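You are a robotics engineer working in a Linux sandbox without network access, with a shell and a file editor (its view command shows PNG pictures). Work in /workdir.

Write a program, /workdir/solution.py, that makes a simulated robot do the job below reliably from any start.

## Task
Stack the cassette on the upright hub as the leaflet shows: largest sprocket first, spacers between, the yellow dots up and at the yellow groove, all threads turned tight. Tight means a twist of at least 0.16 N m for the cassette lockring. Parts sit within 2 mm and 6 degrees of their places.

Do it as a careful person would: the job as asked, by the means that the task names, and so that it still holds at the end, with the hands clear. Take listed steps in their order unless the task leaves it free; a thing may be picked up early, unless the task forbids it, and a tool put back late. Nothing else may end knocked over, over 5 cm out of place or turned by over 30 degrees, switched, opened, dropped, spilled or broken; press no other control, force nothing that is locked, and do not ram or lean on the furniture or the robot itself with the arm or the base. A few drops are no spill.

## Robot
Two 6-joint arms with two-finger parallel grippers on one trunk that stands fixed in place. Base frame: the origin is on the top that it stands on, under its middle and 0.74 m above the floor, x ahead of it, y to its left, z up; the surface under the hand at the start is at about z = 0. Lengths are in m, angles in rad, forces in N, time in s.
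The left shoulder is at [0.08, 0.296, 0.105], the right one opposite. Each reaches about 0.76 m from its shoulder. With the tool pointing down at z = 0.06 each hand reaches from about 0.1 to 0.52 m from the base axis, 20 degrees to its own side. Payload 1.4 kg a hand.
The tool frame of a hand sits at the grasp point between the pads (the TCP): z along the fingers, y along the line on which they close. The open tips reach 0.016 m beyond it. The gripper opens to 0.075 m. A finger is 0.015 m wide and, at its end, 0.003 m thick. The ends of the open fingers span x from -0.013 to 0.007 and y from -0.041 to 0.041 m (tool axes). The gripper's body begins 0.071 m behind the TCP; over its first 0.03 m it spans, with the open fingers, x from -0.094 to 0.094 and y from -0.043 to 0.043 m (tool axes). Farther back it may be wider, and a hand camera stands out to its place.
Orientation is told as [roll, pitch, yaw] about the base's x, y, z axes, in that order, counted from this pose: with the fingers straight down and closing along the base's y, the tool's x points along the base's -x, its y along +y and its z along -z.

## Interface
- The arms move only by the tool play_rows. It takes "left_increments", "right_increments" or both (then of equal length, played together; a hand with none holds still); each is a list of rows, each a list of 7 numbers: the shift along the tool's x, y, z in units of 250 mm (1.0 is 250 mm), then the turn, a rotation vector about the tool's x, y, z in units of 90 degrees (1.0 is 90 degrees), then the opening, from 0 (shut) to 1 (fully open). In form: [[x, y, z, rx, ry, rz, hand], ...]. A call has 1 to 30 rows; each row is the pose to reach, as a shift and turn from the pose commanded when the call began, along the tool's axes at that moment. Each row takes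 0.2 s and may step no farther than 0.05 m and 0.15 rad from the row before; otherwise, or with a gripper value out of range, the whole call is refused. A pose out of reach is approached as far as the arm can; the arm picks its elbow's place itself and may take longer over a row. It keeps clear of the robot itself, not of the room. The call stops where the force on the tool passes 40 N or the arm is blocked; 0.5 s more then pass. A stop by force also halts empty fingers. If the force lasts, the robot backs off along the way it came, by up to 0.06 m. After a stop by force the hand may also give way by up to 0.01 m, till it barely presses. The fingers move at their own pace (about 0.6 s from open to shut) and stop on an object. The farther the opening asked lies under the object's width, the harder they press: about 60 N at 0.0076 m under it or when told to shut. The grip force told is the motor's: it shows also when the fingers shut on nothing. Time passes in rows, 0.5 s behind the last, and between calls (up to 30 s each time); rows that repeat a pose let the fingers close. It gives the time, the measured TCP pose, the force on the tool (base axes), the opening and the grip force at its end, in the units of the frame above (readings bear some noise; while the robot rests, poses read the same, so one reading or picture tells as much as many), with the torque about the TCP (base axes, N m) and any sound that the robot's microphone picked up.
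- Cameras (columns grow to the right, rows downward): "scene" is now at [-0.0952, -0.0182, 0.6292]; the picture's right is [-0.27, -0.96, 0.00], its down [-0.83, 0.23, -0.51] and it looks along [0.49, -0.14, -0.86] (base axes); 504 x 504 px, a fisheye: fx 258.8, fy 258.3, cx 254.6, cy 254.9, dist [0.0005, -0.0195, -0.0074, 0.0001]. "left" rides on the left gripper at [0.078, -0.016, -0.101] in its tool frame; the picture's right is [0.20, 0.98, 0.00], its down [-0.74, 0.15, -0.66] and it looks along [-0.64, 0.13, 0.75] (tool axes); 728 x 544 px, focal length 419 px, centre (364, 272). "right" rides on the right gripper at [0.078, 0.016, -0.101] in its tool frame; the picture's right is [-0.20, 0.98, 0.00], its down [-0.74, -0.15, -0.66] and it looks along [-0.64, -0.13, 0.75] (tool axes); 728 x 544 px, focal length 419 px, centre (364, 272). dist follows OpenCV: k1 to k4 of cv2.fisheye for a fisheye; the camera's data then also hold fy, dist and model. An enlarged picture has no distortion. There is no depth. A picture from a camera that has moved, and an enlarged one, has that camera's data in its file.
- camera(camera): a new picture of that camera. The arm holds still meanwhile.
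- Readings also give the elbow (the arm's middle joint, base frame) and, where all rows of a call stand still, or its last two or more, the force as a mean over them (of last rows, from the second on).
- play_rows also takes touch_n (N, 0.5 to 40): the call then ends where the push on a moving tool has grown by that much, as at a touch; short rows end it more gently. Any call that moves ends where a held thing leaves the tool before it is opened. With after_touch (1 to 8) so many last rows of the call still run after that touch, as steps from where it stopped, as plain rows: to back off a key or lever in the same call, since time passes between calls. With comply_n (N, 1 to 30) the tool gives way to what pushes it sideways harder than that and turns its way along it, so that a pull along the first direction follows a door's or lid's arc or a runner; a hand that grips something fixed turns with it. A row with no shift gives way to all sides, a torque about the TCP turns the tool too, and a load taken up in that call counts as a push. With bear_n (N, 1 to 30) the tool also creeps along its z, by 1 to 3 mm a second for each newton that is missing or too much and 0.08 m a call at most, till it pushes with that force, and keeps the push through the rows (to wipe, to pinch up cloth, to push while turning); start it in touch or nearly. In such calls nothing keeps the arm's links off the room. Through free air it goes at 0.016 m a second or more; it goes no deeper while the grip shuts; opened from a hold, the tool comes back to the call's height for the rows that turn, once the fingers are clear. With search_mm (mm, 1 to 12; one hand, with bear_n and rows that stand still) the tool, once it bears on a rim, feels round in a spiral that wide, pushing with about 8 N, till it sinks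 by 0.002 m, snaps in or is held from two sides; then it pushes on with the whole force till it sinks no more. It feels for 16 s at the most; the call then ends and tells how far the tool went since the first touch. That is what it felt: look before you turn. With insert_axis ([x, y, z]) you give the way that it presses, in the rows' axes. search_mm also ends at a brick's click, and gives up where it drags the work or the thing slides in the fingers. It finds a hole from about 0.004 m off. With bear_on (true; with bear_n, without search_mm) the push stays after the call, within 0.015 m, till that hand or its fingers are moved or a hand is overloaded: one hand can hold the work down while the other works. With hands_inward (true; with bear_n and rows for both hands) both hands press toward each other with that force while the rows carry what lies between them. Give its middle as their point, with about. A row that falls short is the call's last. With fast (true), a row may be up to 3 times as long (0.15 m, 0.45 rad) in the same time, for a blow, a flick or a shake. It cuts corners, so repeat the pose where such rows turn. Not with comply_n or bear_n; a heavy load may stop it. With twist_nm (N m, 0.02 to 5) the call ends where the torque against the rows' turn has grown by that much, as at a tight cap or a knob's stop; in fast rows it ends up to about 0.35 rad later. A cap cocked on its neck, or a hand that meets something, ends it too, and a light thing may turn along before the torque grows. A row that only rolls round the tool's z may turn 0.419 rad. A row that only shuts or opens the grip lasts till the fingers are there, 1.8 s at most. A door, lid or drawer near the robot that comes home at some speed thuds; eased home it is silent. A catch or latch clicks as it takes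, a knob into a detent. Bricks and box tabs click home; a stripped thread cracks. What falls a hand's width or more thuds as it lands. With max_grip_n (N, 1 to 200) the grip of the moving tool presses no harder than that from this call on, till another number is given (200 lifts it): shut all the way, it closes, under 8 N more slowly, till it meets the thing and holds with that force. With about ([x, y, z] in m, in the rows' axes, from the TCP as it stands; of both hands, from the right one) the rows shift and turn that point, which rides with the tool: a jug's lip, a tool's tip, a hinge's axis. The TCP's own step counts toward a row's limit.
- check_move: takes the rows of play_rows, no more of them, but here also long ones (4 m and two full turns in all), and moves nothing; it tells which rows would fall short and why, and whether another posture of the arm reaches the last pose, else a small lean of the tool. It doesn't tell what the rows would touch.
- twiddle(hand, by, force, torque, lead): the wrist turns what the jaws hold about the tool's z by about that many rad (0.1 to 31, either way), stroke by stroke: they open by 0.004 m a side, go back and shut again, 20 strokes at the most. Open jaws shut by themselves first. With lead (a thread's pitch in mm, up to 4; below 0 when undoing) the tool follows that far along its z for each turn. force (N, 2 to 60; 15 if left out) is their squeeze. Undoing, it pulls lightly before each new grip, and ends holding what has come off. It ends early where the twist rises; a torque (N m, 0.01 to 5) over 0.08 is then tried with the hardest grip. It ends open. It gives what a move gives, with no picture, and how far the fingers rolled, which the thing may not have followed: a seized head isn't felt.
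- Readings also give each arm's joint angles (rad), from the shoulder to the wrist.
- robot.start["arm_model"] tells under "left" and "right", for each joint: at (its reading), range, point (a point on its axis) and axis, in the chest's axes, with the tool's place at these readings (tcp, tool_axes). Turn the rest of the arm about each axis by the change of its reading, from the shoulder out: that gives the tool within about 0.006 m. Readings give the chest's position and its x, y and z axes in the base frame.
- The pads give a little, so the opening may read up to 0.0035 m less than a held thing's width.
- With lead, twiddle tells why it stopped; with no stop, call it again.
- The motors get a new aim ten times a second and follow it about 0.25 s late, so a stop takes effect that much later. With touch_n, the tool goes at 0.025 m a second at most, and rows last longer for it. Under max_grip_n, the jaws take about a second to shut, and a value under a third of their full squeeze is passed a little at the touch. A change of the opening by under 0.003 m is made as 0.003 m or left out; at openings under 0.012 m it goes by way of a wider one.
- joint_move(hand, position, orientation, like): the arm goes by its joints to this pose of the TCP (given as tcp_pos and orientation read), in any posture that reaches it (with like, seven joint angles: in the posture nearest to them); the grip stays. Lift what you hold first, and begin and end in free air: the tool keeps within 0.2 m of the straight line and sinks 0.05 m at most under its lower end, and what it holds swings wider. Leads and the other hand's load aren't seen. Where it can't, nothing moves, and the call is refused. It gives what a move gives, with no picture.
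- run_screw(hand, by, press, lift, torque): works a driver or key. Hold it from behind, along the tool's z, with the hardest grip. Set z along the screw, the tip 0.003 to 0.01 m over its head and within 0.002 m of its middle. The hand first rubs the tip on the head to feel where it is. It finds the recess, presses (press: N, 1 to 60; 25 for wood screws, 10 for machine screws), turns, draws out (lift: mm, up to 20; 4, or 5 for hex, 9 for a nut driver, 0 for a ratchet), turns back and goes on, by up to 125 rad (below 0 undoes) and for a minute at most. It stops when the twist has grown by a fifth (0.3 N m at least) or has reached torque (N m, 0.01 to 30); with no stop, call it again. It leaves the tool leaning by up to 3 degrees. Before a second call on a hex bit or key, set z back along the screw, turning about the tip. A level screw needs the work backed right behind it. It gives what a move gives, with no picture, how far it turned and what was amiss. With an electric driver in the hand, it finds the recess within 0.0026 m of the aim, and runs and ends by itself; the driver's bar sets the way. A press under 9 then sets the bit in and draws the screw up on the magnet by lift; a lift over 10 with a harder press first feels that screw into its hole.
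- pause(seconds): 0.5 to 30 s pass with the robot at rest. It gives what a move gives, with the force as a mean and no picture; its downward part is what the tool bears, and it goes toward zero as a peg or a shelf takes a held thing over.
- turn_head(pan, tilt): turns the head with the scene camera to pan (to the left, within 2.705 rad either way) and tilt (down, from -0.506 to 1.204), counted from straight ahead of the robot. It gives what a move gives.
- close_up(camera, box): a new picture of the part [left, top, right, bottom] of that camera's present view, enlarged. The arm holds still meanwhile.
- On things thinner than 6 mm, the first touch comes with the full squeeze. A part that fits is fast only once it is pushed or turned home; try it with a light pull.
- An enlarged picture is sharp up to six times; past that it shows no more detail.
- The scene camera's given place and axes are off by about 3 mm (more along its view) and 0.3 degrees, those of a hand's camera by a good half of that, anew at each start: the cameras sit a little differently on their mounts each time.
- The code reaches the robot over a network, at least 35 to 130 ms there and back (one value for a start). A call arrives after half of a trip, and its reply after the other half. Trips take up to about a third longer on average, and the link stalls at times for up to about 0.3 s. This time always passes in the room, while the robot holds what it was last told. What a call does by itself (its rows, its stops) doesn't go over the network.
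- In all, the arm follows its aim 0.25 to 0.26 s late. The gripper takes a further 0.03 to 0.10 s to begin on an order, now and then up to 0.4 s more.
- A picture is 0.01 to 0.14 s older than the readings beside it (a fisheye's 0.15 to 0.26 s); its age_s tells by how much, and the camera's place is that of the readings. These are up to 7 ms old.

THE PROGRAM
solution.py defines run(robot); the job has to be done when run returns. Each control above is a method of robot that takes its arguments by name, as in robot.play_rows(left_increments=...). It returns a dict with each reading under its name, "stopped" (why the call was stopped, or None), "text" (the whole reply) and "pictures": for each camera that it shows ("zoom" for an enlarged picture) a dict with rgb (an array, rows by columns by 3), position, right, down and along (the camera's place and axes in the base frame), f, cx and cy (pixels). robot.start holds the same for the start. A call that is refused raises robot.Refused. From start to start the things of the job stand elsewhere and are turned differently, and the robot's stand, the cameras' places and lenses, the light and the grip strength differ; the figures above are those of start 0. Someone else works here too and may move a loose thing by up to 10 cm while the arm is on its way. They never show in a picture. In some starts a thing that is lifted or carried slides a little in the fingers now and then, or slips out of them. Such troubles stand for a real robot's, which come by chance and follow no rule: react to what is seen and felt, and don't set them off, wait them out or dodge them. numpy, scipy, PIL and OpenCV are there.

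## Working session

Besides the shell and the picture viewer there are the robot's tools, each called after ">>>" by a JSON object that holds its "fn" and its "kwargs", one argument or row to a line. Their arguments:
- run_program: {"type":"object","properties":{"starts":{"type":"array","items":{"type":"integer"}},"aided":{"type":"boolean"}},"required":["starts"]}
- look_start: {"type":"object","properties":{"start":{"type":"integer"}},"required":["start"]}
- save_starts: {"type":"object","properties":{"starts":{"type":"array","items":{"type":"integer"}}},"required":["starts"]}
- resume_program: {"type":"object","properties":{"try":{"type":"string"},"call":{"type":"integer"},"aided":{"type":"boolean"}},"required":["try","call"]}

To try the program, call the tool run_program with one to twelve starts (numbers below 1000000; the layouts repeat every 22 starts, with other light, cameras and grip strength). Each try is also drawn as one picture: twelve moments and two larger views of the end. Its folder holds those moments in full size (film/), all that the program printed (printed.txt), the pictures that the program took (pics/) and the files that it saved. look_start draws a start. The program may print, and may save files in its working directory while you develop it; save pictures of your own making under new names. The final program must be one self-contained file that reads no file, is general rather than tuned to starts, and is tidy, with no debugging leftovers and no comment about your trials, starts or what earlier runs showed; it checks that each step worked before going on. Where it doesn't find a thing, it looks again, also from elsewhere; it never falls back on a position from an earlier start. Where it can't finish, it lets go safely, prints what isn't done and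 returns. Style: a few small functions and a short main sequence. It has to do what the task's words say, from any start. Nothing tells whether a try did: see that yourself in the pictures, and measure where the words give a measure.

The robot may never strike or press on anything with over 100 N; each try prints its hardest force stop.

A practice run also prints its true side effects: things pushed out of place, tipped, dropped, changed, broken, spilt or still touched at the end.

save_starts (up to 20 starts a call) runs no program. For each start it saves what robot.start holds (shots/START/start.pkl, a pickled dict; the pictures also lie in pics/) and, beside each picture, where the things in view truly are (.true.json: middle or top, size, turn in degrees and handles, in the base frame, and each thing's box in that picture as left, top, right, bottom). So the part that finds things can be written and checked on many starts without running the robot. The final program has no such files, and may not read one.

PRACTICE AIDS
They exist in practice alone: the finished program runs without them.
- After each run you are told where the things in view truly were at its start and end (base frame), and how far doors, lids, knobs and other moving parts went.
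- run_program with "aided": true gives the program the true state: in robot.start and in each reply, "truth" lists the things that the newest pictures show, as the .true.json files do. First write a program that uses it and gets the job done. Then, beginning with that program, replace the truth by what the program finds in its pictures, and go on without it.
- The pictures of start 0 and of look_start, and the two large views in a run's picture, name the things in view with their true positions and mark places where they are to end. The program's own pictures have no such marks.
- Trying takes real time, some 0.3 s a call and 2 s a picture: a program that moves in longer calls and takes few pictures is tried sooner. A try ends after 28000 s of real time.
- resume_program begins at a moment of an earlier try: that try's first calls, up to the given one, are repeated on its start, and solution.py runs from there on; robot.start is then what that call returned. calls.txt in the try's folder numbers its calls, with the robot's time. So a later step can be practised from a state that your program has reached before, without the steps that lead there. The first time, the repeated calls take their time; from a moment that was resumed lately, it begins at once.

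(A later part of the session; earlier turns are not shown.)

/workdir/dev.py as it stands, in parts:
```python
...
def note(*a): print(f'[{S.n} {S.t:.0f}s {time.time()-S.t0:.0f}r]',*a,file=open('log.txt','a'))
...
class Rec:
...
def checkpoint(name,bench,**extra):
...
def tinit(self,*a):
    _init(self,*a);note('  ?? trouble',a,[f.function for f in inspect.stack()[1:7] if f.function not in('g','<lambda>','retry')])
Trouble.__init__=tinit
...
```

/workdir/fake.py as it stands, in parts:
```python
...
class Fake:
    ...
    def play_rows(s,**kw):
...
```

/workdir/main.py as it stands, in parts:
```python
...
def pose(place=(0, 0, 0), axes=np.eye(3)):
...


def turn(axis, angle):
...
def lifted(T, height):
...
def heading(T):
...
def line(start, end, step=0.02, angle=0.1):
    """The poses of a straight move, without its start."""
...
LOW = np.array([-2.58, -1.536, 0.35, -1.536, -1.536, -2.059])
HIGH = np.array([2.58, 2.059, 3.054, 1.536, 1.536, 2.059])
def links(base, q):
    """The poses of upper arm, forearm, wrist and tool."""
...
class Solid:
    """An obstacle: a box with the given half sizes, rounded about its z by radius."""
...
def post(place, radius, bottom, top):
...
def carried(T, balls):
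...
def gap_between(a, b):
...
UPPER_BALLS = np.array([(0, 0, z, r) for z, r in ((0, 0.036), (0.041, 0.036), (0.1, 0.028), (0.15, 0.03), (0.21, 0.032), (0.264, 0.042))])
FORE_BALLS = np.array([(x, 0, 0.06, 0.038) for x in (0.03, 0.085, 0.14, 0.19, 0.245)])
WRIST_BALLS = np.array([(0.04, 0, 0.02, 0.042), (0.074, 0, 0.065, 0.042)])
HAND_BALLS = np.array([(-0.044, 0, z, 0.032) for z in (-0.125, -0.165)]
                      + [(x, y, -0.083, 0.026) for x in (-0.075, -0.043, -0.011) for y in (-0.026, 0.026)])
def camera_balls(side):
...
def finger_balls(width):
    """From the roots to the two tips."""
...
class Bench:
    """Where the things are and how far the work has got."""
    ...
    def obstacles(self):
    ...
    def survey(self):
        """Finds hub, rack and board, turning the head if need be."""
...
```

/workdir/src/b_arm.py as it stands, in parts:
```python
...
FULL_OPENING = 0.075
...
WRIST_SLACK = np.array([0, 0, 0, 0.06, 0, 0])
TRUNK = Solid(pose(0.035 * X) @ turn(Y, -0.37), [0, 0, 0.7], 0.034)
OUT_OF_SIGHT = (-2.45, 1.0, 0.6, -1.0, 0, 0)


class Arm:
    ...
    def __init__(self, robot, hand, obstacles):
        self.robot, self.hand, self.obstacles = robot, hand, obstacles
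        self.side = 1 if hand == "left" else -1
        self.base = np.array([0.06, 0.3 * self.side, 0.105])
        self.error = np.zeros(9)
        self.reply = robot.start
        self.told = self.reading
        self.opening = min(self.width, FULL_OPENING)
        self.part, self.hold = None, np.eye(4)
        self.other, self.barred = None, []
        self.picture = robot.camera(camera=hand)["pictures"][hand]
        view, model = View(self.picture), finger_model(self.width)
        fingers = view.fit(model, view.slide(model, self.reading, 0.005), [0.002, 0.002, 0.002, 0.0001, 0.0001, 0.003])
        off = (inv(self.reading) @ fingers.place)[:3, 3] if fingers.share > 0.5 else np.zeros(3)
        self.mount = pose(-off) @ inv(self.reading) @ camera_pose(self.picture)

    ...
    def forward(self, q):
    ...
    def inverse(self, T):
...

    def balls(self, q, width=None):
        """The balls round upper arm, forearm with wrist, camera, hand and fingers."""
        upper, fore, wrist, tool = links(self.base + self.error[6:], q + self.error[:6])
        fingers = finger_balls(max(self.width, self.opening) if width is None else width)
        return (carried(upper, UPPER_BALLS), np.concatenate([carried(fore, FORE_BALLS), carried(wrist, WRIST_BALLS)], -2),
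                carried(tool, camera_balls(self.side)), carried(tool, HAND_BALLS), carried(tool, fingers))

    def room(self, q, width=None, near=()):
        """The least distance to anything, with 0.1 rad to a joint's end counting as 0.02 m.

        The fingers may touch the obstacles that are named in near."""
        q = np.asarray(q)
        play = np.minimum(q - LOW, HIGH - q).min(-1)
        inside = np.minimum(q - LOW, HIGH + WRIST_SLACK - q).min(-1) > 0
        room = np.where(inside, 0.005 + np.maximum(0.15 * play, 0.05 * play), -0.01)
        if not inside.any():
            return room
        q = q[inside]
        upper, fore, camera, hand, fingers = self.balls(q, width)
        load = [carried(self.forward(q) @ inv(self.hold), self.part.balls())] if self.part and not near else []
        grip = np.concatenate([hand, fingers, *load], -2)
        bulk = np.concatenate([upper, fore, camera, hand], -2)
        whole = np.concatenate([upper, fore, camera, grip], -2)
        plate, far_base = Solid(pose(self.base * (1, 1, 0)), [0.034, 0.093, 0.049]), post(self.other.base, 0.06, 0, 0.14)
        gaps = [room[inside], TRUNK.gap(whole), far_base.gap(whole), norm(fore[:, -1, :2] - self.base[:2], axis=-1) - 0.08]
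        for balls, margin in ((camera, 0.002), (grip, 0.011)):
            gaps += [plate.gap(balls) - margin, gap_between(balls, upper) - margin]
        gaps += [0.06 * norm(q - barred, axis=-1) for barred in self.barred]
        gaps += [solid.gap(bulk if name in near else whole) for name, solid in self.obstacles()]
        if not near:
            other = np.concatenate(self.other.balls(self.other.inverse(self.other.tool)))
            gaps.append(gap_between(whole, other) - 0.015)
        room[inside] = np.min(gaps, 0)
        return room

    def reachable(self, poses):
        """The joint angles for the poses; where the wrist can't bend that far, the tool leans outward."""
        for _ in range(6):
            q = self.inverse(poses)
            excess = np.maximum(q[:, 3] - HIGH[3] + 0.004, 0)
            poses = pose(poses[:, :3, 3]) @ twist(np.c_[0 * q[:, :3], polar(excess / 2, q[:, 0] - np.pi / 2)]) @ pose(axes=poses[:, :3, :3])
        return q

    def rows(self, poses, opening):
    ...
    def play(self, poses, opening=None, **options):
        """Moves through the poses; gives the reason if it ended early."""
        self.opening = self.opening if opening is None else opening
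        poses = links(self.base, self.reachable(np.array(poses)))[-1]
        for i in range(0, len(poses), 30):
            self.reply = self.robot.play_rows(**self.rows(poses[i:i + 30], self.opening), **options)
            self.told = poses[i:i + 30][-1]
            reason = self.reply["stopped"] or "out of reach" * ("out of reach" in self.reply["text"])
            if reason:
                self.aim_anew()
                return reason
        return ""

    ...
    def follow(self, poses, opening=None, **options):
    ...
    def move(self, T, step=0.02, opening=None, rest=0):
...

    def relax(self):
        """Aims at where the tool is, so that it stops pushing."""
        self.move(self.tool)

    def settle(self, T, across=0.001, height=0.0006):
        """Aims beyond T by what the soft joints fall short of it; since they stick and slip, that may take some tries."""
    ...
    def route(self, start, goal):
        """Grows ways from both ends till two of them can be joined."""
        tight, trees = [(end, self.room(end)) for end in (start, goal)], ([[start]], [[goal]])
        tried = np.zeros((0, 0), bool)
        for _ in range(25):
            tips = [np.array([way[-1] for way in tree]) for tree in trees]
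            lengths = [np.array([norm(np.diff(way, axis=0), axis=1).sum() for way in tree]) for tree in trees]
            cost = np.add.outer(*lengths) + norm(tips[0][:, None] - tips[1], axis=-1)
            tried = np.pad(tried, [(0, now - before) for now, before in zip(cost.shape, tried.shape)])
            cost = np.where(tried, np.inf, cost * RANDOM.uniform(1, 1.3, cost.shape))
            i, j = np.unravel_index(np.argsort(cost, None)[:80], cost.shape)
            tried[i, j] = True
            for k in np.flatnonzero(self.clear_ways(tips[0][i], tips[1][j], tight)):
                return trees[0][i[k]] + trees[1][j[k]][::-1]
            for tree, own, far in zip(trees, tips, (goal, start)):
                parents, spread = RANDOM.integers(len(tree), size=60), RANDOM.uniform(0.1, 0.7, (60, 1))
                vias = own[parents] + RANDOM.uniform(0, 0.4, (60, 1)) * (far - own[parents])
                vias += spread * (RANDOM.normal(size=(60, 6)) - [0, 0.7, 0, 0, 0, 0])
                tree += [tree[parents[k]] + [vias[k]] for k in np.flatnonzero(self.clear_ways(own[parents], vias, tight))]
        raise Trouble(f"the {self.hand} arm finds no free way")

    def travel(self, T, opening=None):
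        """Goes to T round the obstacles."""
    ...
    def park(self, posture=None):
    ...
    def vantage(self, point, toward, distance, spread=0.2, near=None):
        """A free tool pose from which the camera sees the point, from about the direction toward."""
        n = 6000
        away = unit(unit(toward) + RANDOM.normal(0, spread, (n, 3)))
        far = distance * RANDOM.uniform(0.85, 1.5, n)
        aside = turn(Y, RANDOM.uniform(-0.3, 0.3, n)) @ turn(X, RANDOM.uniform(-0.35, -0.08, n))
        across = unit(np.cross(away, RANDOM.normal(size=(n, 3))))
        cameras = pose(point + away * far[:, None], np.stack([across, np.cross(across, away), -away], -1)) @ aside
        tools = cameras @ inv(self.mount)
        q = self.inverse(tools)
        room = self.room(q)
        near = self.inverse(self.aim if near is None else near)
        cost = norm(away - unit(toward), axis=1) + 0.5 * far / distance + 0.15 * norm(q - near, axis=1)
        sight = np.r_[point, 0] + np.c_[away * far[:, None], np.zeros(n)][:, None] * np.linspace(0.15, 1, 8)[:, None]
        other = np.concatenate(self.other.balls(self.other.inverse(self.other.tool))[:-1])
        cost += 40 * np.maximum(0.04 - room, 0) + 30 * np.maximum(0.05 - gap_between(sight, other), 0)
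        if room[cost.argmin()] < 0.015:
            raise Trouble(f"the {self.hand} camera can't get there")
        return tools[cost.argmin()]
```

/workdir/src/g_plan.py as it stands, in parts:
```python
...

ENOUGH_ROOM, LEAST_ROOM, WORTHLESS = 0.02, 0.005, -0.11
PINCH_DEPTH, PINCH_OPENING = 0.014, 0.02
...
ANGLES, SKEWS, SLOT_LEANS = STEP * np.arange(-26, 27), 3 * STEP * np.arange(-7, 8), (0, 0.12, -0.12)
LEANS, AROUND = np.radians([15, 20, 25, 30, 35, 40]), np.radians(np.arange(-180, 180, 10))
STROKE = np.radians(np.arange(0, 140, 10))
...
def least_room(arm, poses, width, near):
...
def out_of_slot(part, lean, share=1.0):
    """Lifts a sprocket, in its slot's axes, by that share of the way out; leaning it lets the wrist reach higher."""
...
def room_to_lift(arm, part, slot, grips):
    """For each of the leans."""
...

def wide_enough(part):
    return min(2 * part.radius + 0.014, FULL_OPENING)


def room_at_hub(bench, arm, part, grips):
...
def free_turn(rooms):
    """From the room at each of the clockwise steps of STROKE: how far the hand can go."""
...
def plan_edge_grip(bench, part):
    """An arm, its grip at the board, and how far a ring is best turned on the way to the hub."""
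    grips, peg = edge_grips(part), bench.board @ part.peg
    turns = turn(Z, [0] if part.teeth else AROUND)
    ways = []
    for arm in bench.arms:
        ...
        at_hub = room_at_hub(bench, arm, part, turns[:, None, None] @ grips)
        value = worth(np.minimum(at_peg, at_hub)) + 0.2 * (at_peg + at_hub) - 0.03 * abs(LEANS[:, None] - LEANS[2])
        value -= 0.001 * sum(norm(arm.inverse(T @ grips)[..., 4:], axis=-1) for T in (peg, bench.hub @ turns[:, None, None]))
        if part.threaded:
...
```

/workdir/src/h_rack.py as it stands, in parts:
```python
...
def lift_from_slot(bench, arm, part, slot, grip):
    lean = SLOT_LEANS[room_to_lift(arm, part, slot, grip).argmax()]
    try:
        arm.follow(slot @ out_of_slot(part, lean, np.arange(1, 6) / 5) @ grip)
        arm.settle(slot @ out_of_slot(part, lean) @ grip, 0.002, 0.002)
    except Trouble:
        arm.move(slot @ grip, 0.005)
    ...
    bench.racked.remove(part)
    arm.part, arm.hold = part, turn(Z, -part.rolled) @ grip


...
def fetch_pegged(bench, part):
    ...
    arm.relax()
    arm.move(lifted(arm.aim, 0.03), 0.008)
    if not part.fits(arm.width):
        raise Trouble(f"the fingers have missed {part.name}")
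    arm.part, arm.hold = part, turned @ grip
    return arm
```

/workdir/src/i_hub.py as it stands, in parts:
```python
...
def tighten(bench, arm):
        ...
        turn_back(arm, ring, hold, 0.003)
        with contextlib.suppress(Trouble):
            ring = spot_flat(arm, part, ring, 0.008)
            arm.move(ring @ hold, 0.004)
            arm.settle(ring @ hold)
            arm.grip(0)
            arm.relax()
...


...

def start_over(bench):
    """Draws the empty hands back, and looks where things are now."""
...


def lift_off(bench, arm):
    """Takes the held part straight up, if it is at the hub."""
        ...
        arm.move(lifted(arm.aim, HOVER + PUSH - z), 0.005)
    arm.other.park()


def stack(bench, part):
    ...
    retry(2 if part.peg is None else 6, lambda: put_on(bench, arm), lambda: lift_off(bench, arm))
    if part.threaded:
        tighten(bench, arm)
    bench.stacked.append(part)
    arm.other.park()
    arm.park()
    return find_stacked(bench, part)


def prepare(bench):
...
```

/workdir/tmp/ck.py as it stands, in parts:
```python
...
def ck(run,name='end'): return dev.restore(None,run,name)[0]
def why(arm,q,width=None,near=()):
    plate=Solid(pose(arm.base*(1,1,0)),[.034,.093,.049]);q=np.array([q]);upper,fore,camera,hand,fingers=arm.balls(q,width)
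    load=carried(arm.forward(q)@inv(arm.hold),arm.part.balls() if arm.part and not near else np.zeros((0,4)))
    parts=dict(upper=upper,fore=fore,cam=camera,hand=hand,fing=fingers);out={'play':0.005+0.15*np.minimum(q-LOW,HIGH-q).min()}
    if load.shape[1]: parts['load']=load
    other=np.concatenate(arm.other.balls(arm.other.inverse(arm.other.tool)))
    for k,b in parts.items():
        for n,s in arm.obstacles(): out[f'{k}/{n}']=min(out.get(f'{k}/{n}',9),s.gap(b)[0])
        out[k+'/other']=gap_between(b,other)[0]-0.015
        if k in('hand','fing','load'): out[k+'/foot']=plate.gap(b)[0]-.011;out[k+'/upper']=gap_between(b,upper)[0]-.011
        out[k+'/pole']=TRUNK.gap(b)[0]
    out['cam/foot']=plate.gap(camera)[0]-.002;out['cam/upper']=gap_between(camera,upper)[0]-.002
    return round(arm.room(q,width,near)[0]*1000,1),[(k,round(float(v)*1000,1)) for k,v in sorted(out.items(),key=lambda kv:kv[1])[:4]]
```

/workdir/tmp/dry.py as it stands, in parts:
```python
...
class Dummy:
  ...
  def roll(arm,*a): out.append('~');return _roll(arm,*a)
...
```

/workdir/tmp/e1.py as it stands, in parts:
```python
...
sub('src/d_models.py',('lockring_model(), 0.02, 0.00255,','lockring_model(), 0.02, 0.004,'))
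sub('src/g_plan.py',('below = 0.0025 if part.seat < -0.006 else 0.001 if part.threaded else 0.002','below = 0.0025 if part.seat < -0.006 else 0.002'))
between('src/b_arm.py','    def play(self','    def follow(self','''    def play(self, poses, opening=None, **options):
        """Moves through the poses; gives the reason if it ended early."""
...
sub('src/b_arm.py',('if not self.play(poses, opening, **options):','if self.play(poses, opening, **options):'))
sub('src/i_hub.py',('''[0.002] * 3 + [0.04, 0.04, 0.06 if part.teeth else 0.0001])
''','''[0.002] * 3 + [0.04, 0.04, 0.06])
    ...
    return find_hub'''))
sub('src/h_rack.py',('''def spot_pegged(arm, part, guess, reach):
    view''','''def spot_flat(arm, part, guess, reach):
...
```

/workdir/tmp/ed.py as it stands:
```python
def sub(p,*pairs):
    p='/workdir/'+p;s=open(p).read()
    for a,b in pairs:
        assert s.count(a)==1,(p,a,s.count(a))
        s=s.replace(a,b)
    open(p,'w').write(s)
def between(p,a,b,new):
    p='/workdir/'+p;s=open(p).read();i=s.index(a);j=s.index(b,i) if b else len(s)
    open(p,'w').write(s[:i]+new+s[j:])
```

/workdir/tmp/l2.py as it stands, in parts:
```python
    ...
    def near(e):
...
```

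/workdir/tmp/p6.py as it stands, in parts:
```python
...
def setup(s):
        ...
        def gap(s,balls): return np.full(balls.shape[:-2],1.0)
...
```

```bash
cd /workdir && cat > tmp/e2.py <<'E'
from ed import *
between('src/b_arm.py','    def balls(self, q','    def reachable(self','''    def balls(self, q, width, error):
        """The balls round upper arm, forearm with wrist, camera, and hand with fingers."""
        upper, fore, wrist, tool = links(self.base + error[6:], q + error[:6])
        return (carried(upper, UPPER_BALLS), np.concatenate([carried(fore, FORE_BALLS), carried(wrist, WRIST_BALLS)], -2),
                carried(tool, camera_balls(self.side)), carried(tool, np.r_[HAND_BALLS, finger_balls(width)]))

    def body(self):
        return np.concatenate(self.balls(self.inverse(self.tool), max(self.width, self.opening), self.error))

    def room_to_robot(self, q, width, load):
        """The robot keeps clear of itself by its readings, so the arm's errors don't count here."""
        upper, fore, camera, grip = self.balls(q, width, 0 * self.error)
        grip = np.concatenate([grip, *load], -2)
        plate, whole = Solid(pose(self.base * (1, 1, 0)), [0.034, 0.093, 0.049]), np.concatenate([upper, fore, camera, grip], -2)
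        gaps = [TRUNK.gap(whole), post(self.other.base, 0.06, 0, 0.14).gap(whole), norm(fore[:, -1, :2] - self.base[:2], axis=-1) - 0.08]
        for balls, margin in ((camera, 0.002), (grip, 0.011)):
            gaps += [plate.gap(balls) - margin, gap_between(balls, upper) - margin]
        return np.min(gaps, 0)

    def room(self, q, width=None, near=()):
        """The least distance to anything, with 0.1 rad to a joint's end counting as 0.02 m.

        The fingertips may touch the obstacles that are named in near."""
        q, width = np.asarray(q), width or max(self.width, self.opening)
        play = np.minimum(q - LOW, HIGH - q).min(-1)
        inside = np.minimum(q - LOW, HIGH + WRIST_SLACK - q).min(-1) > 0
        room = np.where(inside, 0.005 + np.maximum(0.15 * play, 0.05 * play), -0.01)
        if not inside.any():
            return room
        q = q[inside]
        load = [carried(self.forward(q) @ inv(self.hold), self.part.balls())] if self.part and not near else []
        whole = np.concatenate([*self.balls(q, width, self.error), *load], -2)
        gaps = [room[inside], self.room_to_robot(q, width, load)] + [0.06 * norm(q - barred, axis=-1) for barred in self.barred]
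        gaps += [solid.gap(whole[:, :-FINGER_BALLS] if name in near else whole) for name, solid in self.obstacles()]
        if not near:
            gaps.append(gap_between(whole, self.other.body()) - 0.015)
        room[inside] = np.min(gaps, 0)
        return room

''')
sub('src/b_arm.py',('''        other = np.concatenate(self.other.balls(self.other.inverse(self.other.tool))[:-1])
''',''),('gap_between(sight, other)','gap_between(sight, self.other.body()[:-FINGER_BALLS])'),
('The fingertips may touch','The fingers may touch'),
('OUT_OF_SIGHT = (-2.45, 1.0, 0.6, -1.0, 0, 0)\n','OUT_OF_SIGHT = (-2.45, 1.0, 0.6, -1.0, 0, 0)\nFINGER_BALLS = len(finger_balls(0))\n'),
('for _ in range(25):','for _ in range(40):'))
sub('src/g_plan.py',('0.02, 0.005, -0.11','0.02, 0.005, -0.2'),
('np.radians([15, 20, 25, 30, 35, 40])','np.radians([7.5, 10, 12.5, 15, 20, 25, 30, 35, 40, 45])'),
('< 0.8)]','< 0.9)]'),
('def wide_enough(part):\n    return min(2 * part.radius + 0.014, FULL_OPENING)','def wide_enough(part):\n    return 2 * part.radius + 0.008'),
('0.03 * abs(LEANS[:, None] - LEANS[2])','0.03 * abs(LEANS[:, None] - 0.44)'))
sub('src/i_hub.py',('''    arm.other.park()
    arm.park()
    return find''','''    with contextlib.suppress(Trouble):
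        arm.other.park()
    arm.park()
    arm.other.park()
    return find'''))
between('tmp/ck.py','def why',None,'''def why(arm,q,width=None,near=()):
    plate=Solid(pose(arm.base*(1,1,0)),[.034,.093,.049]);q=np.array([q]);width=width or max(arm.width,arm.opening)
    upper,fore,camera,grip=arm.balls(q,width,arm.error);hand,fingers=grip[:,:-14],grip[:,-14:]
    load=carried(arm.forward(q)@inv(arm.hold),arm.part.balls() if arm.part and not near else np.zeros((0,4)))
    parts=dict(upper=upper,fore=fore,cam=camera,hand=hand,fing=fingers);out={'play':0.005+0.15*np.minimum(q-LOW,HIGH-q).min()}
    if load.shape[1]: parts['load']=load
    other=arm.other.body()
    for k,b in parts.items():
        for n,s in arm.obstacles():
            if not (k=='fing' and n in near): out[f'{k}/{n}']=min(out.get(f'{k}/{n}',9),s.gap(b)[0])
        if not near: out[k+'/other']=gap_between(b,other)[0]-0.015
    upper,fore,camera,grip=arm.balls(q,width,0*arm.error);parts.update(upper=upper,fore=fore,cam=camera,hand=grip[:,:-14],fing=grip[:,-14:])
    for k,b in parts.items():
        if k in('hand','fing','load'): out[k+'/foot']=plate.gap(b)[0]-.011;out[k+'/upper']=gap_between(b,upper)[0]-.011
        out[k+'/pole']=TRUNK.gap(b)[0]
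    out['cam/foot']=plate.gap(camera)[0]-.002;out['cam/upper']=gap_between(camera,upper)[0]-.002
    return round(float(arm.room(q,width,near)[0])*1000,1),[(k,round(float(v)*1000,1)) for k,v in sorted(out.items(),key=lambda kv:kv[1])[:4]]
''')
E
cd tmp && python3 e2.py && cd .. && python3 build.py && cat > tmp/p7.py <<'E'
import sys; sys.path.insert(0,'/workdir/tmp')
from p6 import *
for s in range(22):
  for j6 in (-6,6):
    b=setup(s);out=[];t=time.time()
    for a in b.arms: a.error[5]=np.radians(j6);a.error[3]=np.radians(-1)
    for part in b.parts:
        if part.peg is not None:
            try:
                arm,grip,T=plan_edge_grip(b,part);peg=b.board@part.peg
                r=min(least_room(arm,[peg@grip,lifted(peg,.03)@grip],wide_enough(part),'board'),room_at_hub(b,arm,part,T@grip))
                out.append(f'{arm.hand[0]}{round(np.degrees(np.arccos(-grip[2,2])))}/{round(r*1000)}'+('*' if not part.teeth and not part.threaded and abs(np.sin(heading(grip)))>.8 else ''))
            except Trouble: out.append('XXX')
        else: b.racked.remove(part)
        b.stacked.append(part)
    print(s,j6,' '.join(out),round(time.time()-t,1))
E
python3 -W ignore tmp/p7.py
```

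```text
0 -6 r25/9 r25/13 r25/17 r25/20 r25/20 r25/20 r25/20 r25/20 r25/20 r25/20 r25/20 r25/20 r30/20 5.4
0 6 r25/9 r25/13 r25/17 r25/20 r25/20 r25/20 r25/20 r25/20 r25/20 l25/20 r25/20 r25/20 r30/20 5.3
1 -6 r25/9 r25/13 r25/17 r25/20 r40/6* r25/20 r25/20 r10/6 r25/20 r25/20 r25/20 r25/20 r25/20 4.2
1 6 r25/9 r25/13 r25/17 r25/20* r40/6* r25/20 r25/20 r8/4 r25/20 r25/20 r25/20* r25/20 r25/20 4.3
2 -6 r25/9 r25/13 r25/17 r25/20 r25/20 r25/20 r25/20 l25/20 r25/20 r25/20 r25/20 r20/18 r30/20 5.5
2 6 r25/9 r25/13 r25/17 r25/20 r25/20 r25/20 r25/20 l25/20 r25/20 r25/20 r25/20 r25/20 r30/20 5.6
3 -6 r25/9 r25/13 r25/17 r25/20 r25/20 r25/20 r25/20 r30/20 r25/20 r25/20 r25/20 r25/20 r25/20 6.2
3 6 r25/9 r25/13 r25/17 r25/20 r25/20 r25/20 r25/20 r30/20 r25/20 r25/20 r25/20 r25/20 r25/20 5.8
4 -6 r25/9 r25/13 r25/17 r25/20 r25/20 r25/20 r25/20 r25/13 r25/20 r25/20 r25/20 r25/20 r25/20 4.4
4 6 r25/9 r25/13 r25/17 r25/20* r25/20 r25/20 r25/20 r15/18 r25/20 r25/20 r25/20 r25/20 r25/20 4.2
5 -6 r25/9 r25/13 r25/17 r25/20 r35/3* r25/20 r25/20 l25/20 r25/20 r25/20 r25/20 r25/20 r25/20 5.3
5 6 r25/9 r25/13 r25/17 r25/20 r45/3 r25/20 r25/20 l25/20 r25/20 r25/20 r25/20 r25/20 r25/20 4.9
6 -6 r25/9 r25/13 r25/17 r25/20 r25/20 r25/20 r25/20 r25/20 r25/20 r25/20 r25/20 r25/20 r25/20 4.6
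6 6 r25/9 r25/13 r25/17 r25/20 r25/20 r25/20 r25/20 r25/20 r25/20 r25/20 r25/20 r25/20 r25/20 4.6
7 -6 r25/9 r25/13 r25/17 r25/20 r30/6 r25/20 r25/20 r10/4 r25/20 r25/20 r25/20 r25/20 r25/20 4.4
7 6 r25/9 r25/13 r25/17 r25/20* r30/6 r25/20 r25/20 r8/4 r25/20 r25/20 r25/20 r25/20 r25/20 4.5
8 -6 r25/9 r25/13 r25/17 r25/20 r25/20 r25/20 r25/20 r25/20 r25/20 r25/20 r25/20 r25/20 r25/20 5.2
8 6 r25/9 r25/13 r25/17 r25/20 r25/20 r25/20 r25/20 r25/20 r25/20 r25/20 r25/20 r25/20 r25/20 4.8
9 -6 l25/9 l25/13* l30/17* r30/20 l25/20 l25/20 l30/20 l25/20 r30/20 l25/20 r30/20 l25/20 r35/20 4.5
9 6 l25/9* l25/13* l30/17* r30/20 l25/20 l25/20* l30/20* l25/20 r30/20 l25/20 r30/20 l25/20 r35/19 4.7
10 -6 r25/9 r25/13 r25/17 r25/20 r25/20 r25/20 r25/20 r15/5 r25/20 r25/20 r25/20 r25/20 r25/20 4.3
10 6 r25/9 r25/13 r25/17 r25/20* r25/20 r25/20 r25/20 r10/7 r25/20 r25/20 r25/20* r25/20 r25/20 4.2
11 -6 r25/9 r25/13 r25/17 r25/20 r25/20 r25/20 r25/20 r30/20 r25/20 r25/20 r25/20 r25/20 r25/20 5.9
11 6 r25/9 r25/13 r25/17 r25/20 r25/20 r25/20 r25/20 r30/20 r25/20 r25/20 r25/20 r25/20 r25/20 5.7
12 -6 r25/9 r25/13 r25/17 r25/20 r25/20 r25/20 r25/20 r35/20 r25/20 r25/20 r25/20 r25/20 r25/20 4.8
12 6 r25/9 r25/13 r25/17 r25/20 r25/20 r25/20 r25/20 r35/20 r25/20 r25/20 r25/20 r25/20 r25/20 5.0
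13 -6 r25/9 r25/13 r25/17 r25/20 r25/20 r25/20 r25/20 r10/3 r25/20 r25/20 r25/20 r25/20 r25/20 4.7
13 6 r25/9 r25/13 r25/17 r25/20 r25/20 r25/20 r25/20 l45/2 r25/20 r25/20 r25/20 r25/20 r25/20 5.2
14 -6 r25/9 r25/13 r25/17 r25/20 r25/20 r25/20 r25/20 r25/20 r25/20 r25/20 r25/20 r25/20 r25/20 5.1
14 6 r25/9 r25/13 r25/17 r25/20 r25/20 r25/20 r25/20 r25/20 r25/20 r25/20 r25/20 r25/20 r25/20 5.1
15 -6 r25/9 r25/13 r25/17 r25/20 r25/20 r25/20 r25/20 r25/20 r25/20 r25/20 r25/20 r25/20 r25/20 6.1
15 6 r25/9 r25/13 r25/17 r25/20 r25/20 r25/20 r25/20 r25/20 r25/20 r25/20 r25/20 r25/20 r25/20 6.2
16 -6 r25/9 r25/13 r25/17 r25/20* r25/20 r25/20 r25/20 r25/20 r25/20 r25/20 r30/20 r25/20 r25/20 3.9
16 6 r25/9 r25/13 r25/17* r25/20* r25/20 r25/20 r25/20 r25/20 r25/20* r25/20 r30/20* r25/20 r25/20 3.7
17 -6 r25/9 r25/13 r25/17 r25/20 r25/20 r25/20 r25/20 r35/14 r25/20 l25/20 r25/20 r25/20 r30/20 5.2
17 6 r25/9 r25/13 r25/17 r25/20 r25/20 r25/20 r25/20 r35/14 r25/20 l25/20 r25/20 r25/20 r30/20 5.0
18 -6 r25/9 r25/13 r25/17 r25/20 r25/20 r25/20 r25/20 r8/1 r25/20 r25/20 r25/20 r25/20 r25/20 3.8
18 6 r25/9 r25/13 r25/17* r25/20* r25/20 r25/20 r25/20 r10/1 r25/20 r25/20 r25/20* r25/20 r25/20 4.0
19 -6 r25/9 r25/13 r25/17 r25/20 r25/20 r25/20 r25/20 r25/20 r25/20 r25/20 r25/20 r25/20 r25/20 4.5
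19 6 r25/9 r25/13 r25/17 r25/20 r25/20 r25/20 r25/20 r25/20 r25/20 r25/20 r25/20 r25/20 r25/20 5.4
20 -6 r25/9 r25/13 r25/17 r25/20 r25/19 r25/20 r25/20 l25/20 r25/20 l30/20 r25/20 r25/13 r30/20 5.3
20 6 r25/9 r25/13 r25/17 r25/20 r25/19 r25/20 r25/20 l25/20 r25/20 l30/18 r25/20 r25/15 r30/20 4.9
21 -6 r25/9 r25/13 r25/17 r25/20 r40/6* r25/20 r25/20 l30/20 r25/20 r25/20 r25/20 r25/20 r25/20 4.9
21 6 r25/9 r25/13 r25/17 r25/20 r40/6* r25/20 r25/20 l30/19 r25/20 r25/20 r25/20 r25/20 r25/20 5.3
```

```bash
cd /workdir && cat > tmp/e3.py <<'E'
from ed import *
sub('src/g_plan.py',('''        if part.threaded:
            value += 0.02 * np.sqrt(free_turn([np.roll(at_hub, k, 0) for k in range(len(STROKE))]))
''','''        if part.threaded:
            value += 0.02 * np.sqrt(free_turn([np.roll(at_hub, k, 0) for k in range(len(STROKE))]))
        elif not part.teeth:
            value -= 0.01 * grips[..., 0, 1] ** 8
'''))
sub('src/b_arm.py',('''        poses = links(self.base, self.reachable(np.array(poses)))[-1]
        for i in range(0, len(poses), 30):
            self.reply = self.robot.play_rows(**self.rows(poses[i:i + 30], self.opening), **options)
''','''        poses = links(self.base, self.reachable(np.array([*line(self.aim, poses[0], 0.048, 0.145)[:-1], *poses])))[-1]
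        for i in range(0, len(poses), 30):
            try:
                self.reply = self.robot.play_rows(**self.rows(poses[i:i + 30], self.opening), **options)
            except self.robot.Refused:
                return "refused"
'''),
('self.part, self.hold = None, np.eye(4)\n','self.part, self.hold, self.way_back = None, np.eye(4), None\n'))
sub('src/h_rack.py',('''    lean = SLOT_LEANS[room_to_lift(arm, part, slot, grip).argmax()]
    try:
        arm.follow(slot @ out_of_slot(part, lean, np.arange(1, 6) / 5) @ grip)
        arm.settle(slot @ out_of_slot(part, lean) @ grip, 0.002, 0.002)
''','''    way = slot @ out_of_slot(part, SLOT_LEANS[room_to_lift(arm, part, slot, grip).argmax()], np.arange(6) / 5) @ grip
    try:
        arm.follow(way[1:])
        arm.settle(way[-1], 0.002, 0.002)
'''),('''    arm.part, arm.hold = part, turn(Z, -part.rolled) @ grip
''','''    arm.take(part, turn(Z, -part.rolled) @ grip, way)
'''),
('''    arm.move(lifted(arm.aim, 0.03), 0.008)
''','''    way = lifted(arm.aim, np.arange(6) * 0.006)
    arm.follow(way[1:])
'''),('''    arm.part, arm.hold = part, turned @ grip
''','''    arm.take(part, turned @ grip, way)
'''))
sub('src/b_arm.py',('''    def relax(self):''','''    def take(self, part, hold, way):
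        """Notes the part that the tool has taken out by that way."""
        self.part, self.hold, self.way_back = part, hold, way[::-1] @ inv(hold)

    def relax(self):'''))
between('src/i_hub.py','def start_over','def lift_off','''def draw_back(arm):
    arm.part = None
    arm.play([arm.aim] * 2, np.clip(arm.width + 0.012, PINCH_OPENING, FULL_OPENING))
    arm.play(line(arm.aim, arm.aim @ pose(-0.04 * Z), 0.01))


def start_over(bench):
    """Draws the empty hands back, and looks where things are now."""
    for arm in bench.arms:
        draw_back(arm)
    bench.survey()


''')
open('/workdir/src/i_hub.py','a').write('''

def put_back(bench, arm):
    lift_off(bench, arm)
    arm.travel(arm.way_back[0] @ arm.hold)
    arm.follow(np.repeat(arm.lag @ arm.way_back @ arm.hold, 2, 0))


def give_up(bench, trouble):
    """Puts back what a hand holds, takes the hands away and tells what is missing."""
    for arm in bench.arms:
        with contextlib.suppress(Trouble):
            if arm.part:
                put_back(bench, arm)
        draw_back(arm)
    print(f"Stopped: {trouble}. Not done:", ", ".join(part.name for part in bench.parts if part not in bench.stacked))


def run(robot):
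    bench = Bench(robot)
    try:
        prepare(bench)
        for part in bench.parts:
            stack(bench, part)
        print("The cassette is stacked and the lockring is tight.")
    except Trouble as trouble:
        give_up(bench, trouble)
''')
E
cd tmp && python3 e3.py && cd .. && python3 build.py && cat > tmp/sol_dev.py <<'E'
import sys; sys.path.insert(0,'/workdir')
from dev import *
import resource,traceback
_stack=main.stack
def stack(bench,part):
    checkpoint(str(bench.parts.index(part)),bench);return _stack(bench,part)
main.stack=stack
_give=main.give_up
def give(bench,e):
    note('TROUBLE',e,[x.name for x in traceback.extract_tb(e.__traceback__) if x.name not in('g','<lambda>','retry')][2:]);checkpoint('end',bench);_give(bench,e)
main.give_up=give
def run(robot):
    main.run(Rec(robot))
    note('mem',resource.getrusage(0).ru_maxrss//1024,'cpu',time.process_time())
E
cp tmp/sol_dev.py solution.py; python3 -W ignore tmp/dry.py 0 1 5 13 18; df -h /workdir | tail -1; du -sh runs
```

```text
1  ~r r ~r r l r ~l r ~l r ~l r ~l r r r r r r lock r 110 lean25 rows 3755 49s
5  ~l r ~l r l r l r l r l r l r l r r r r lock r 110 lean25 rows 3521 37s
13  ~r r l r l r l r l r l r l r r r r r r lock r 110 lean25 rows 3469 36s
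18  ~l r r r ~l r ~l r ~l r ~l r ~l r r r r r r lock r 110 lean25 rows 3684 38s
/dev/vda        252G  4.3G   77G   6% /
2.8G	runs
```

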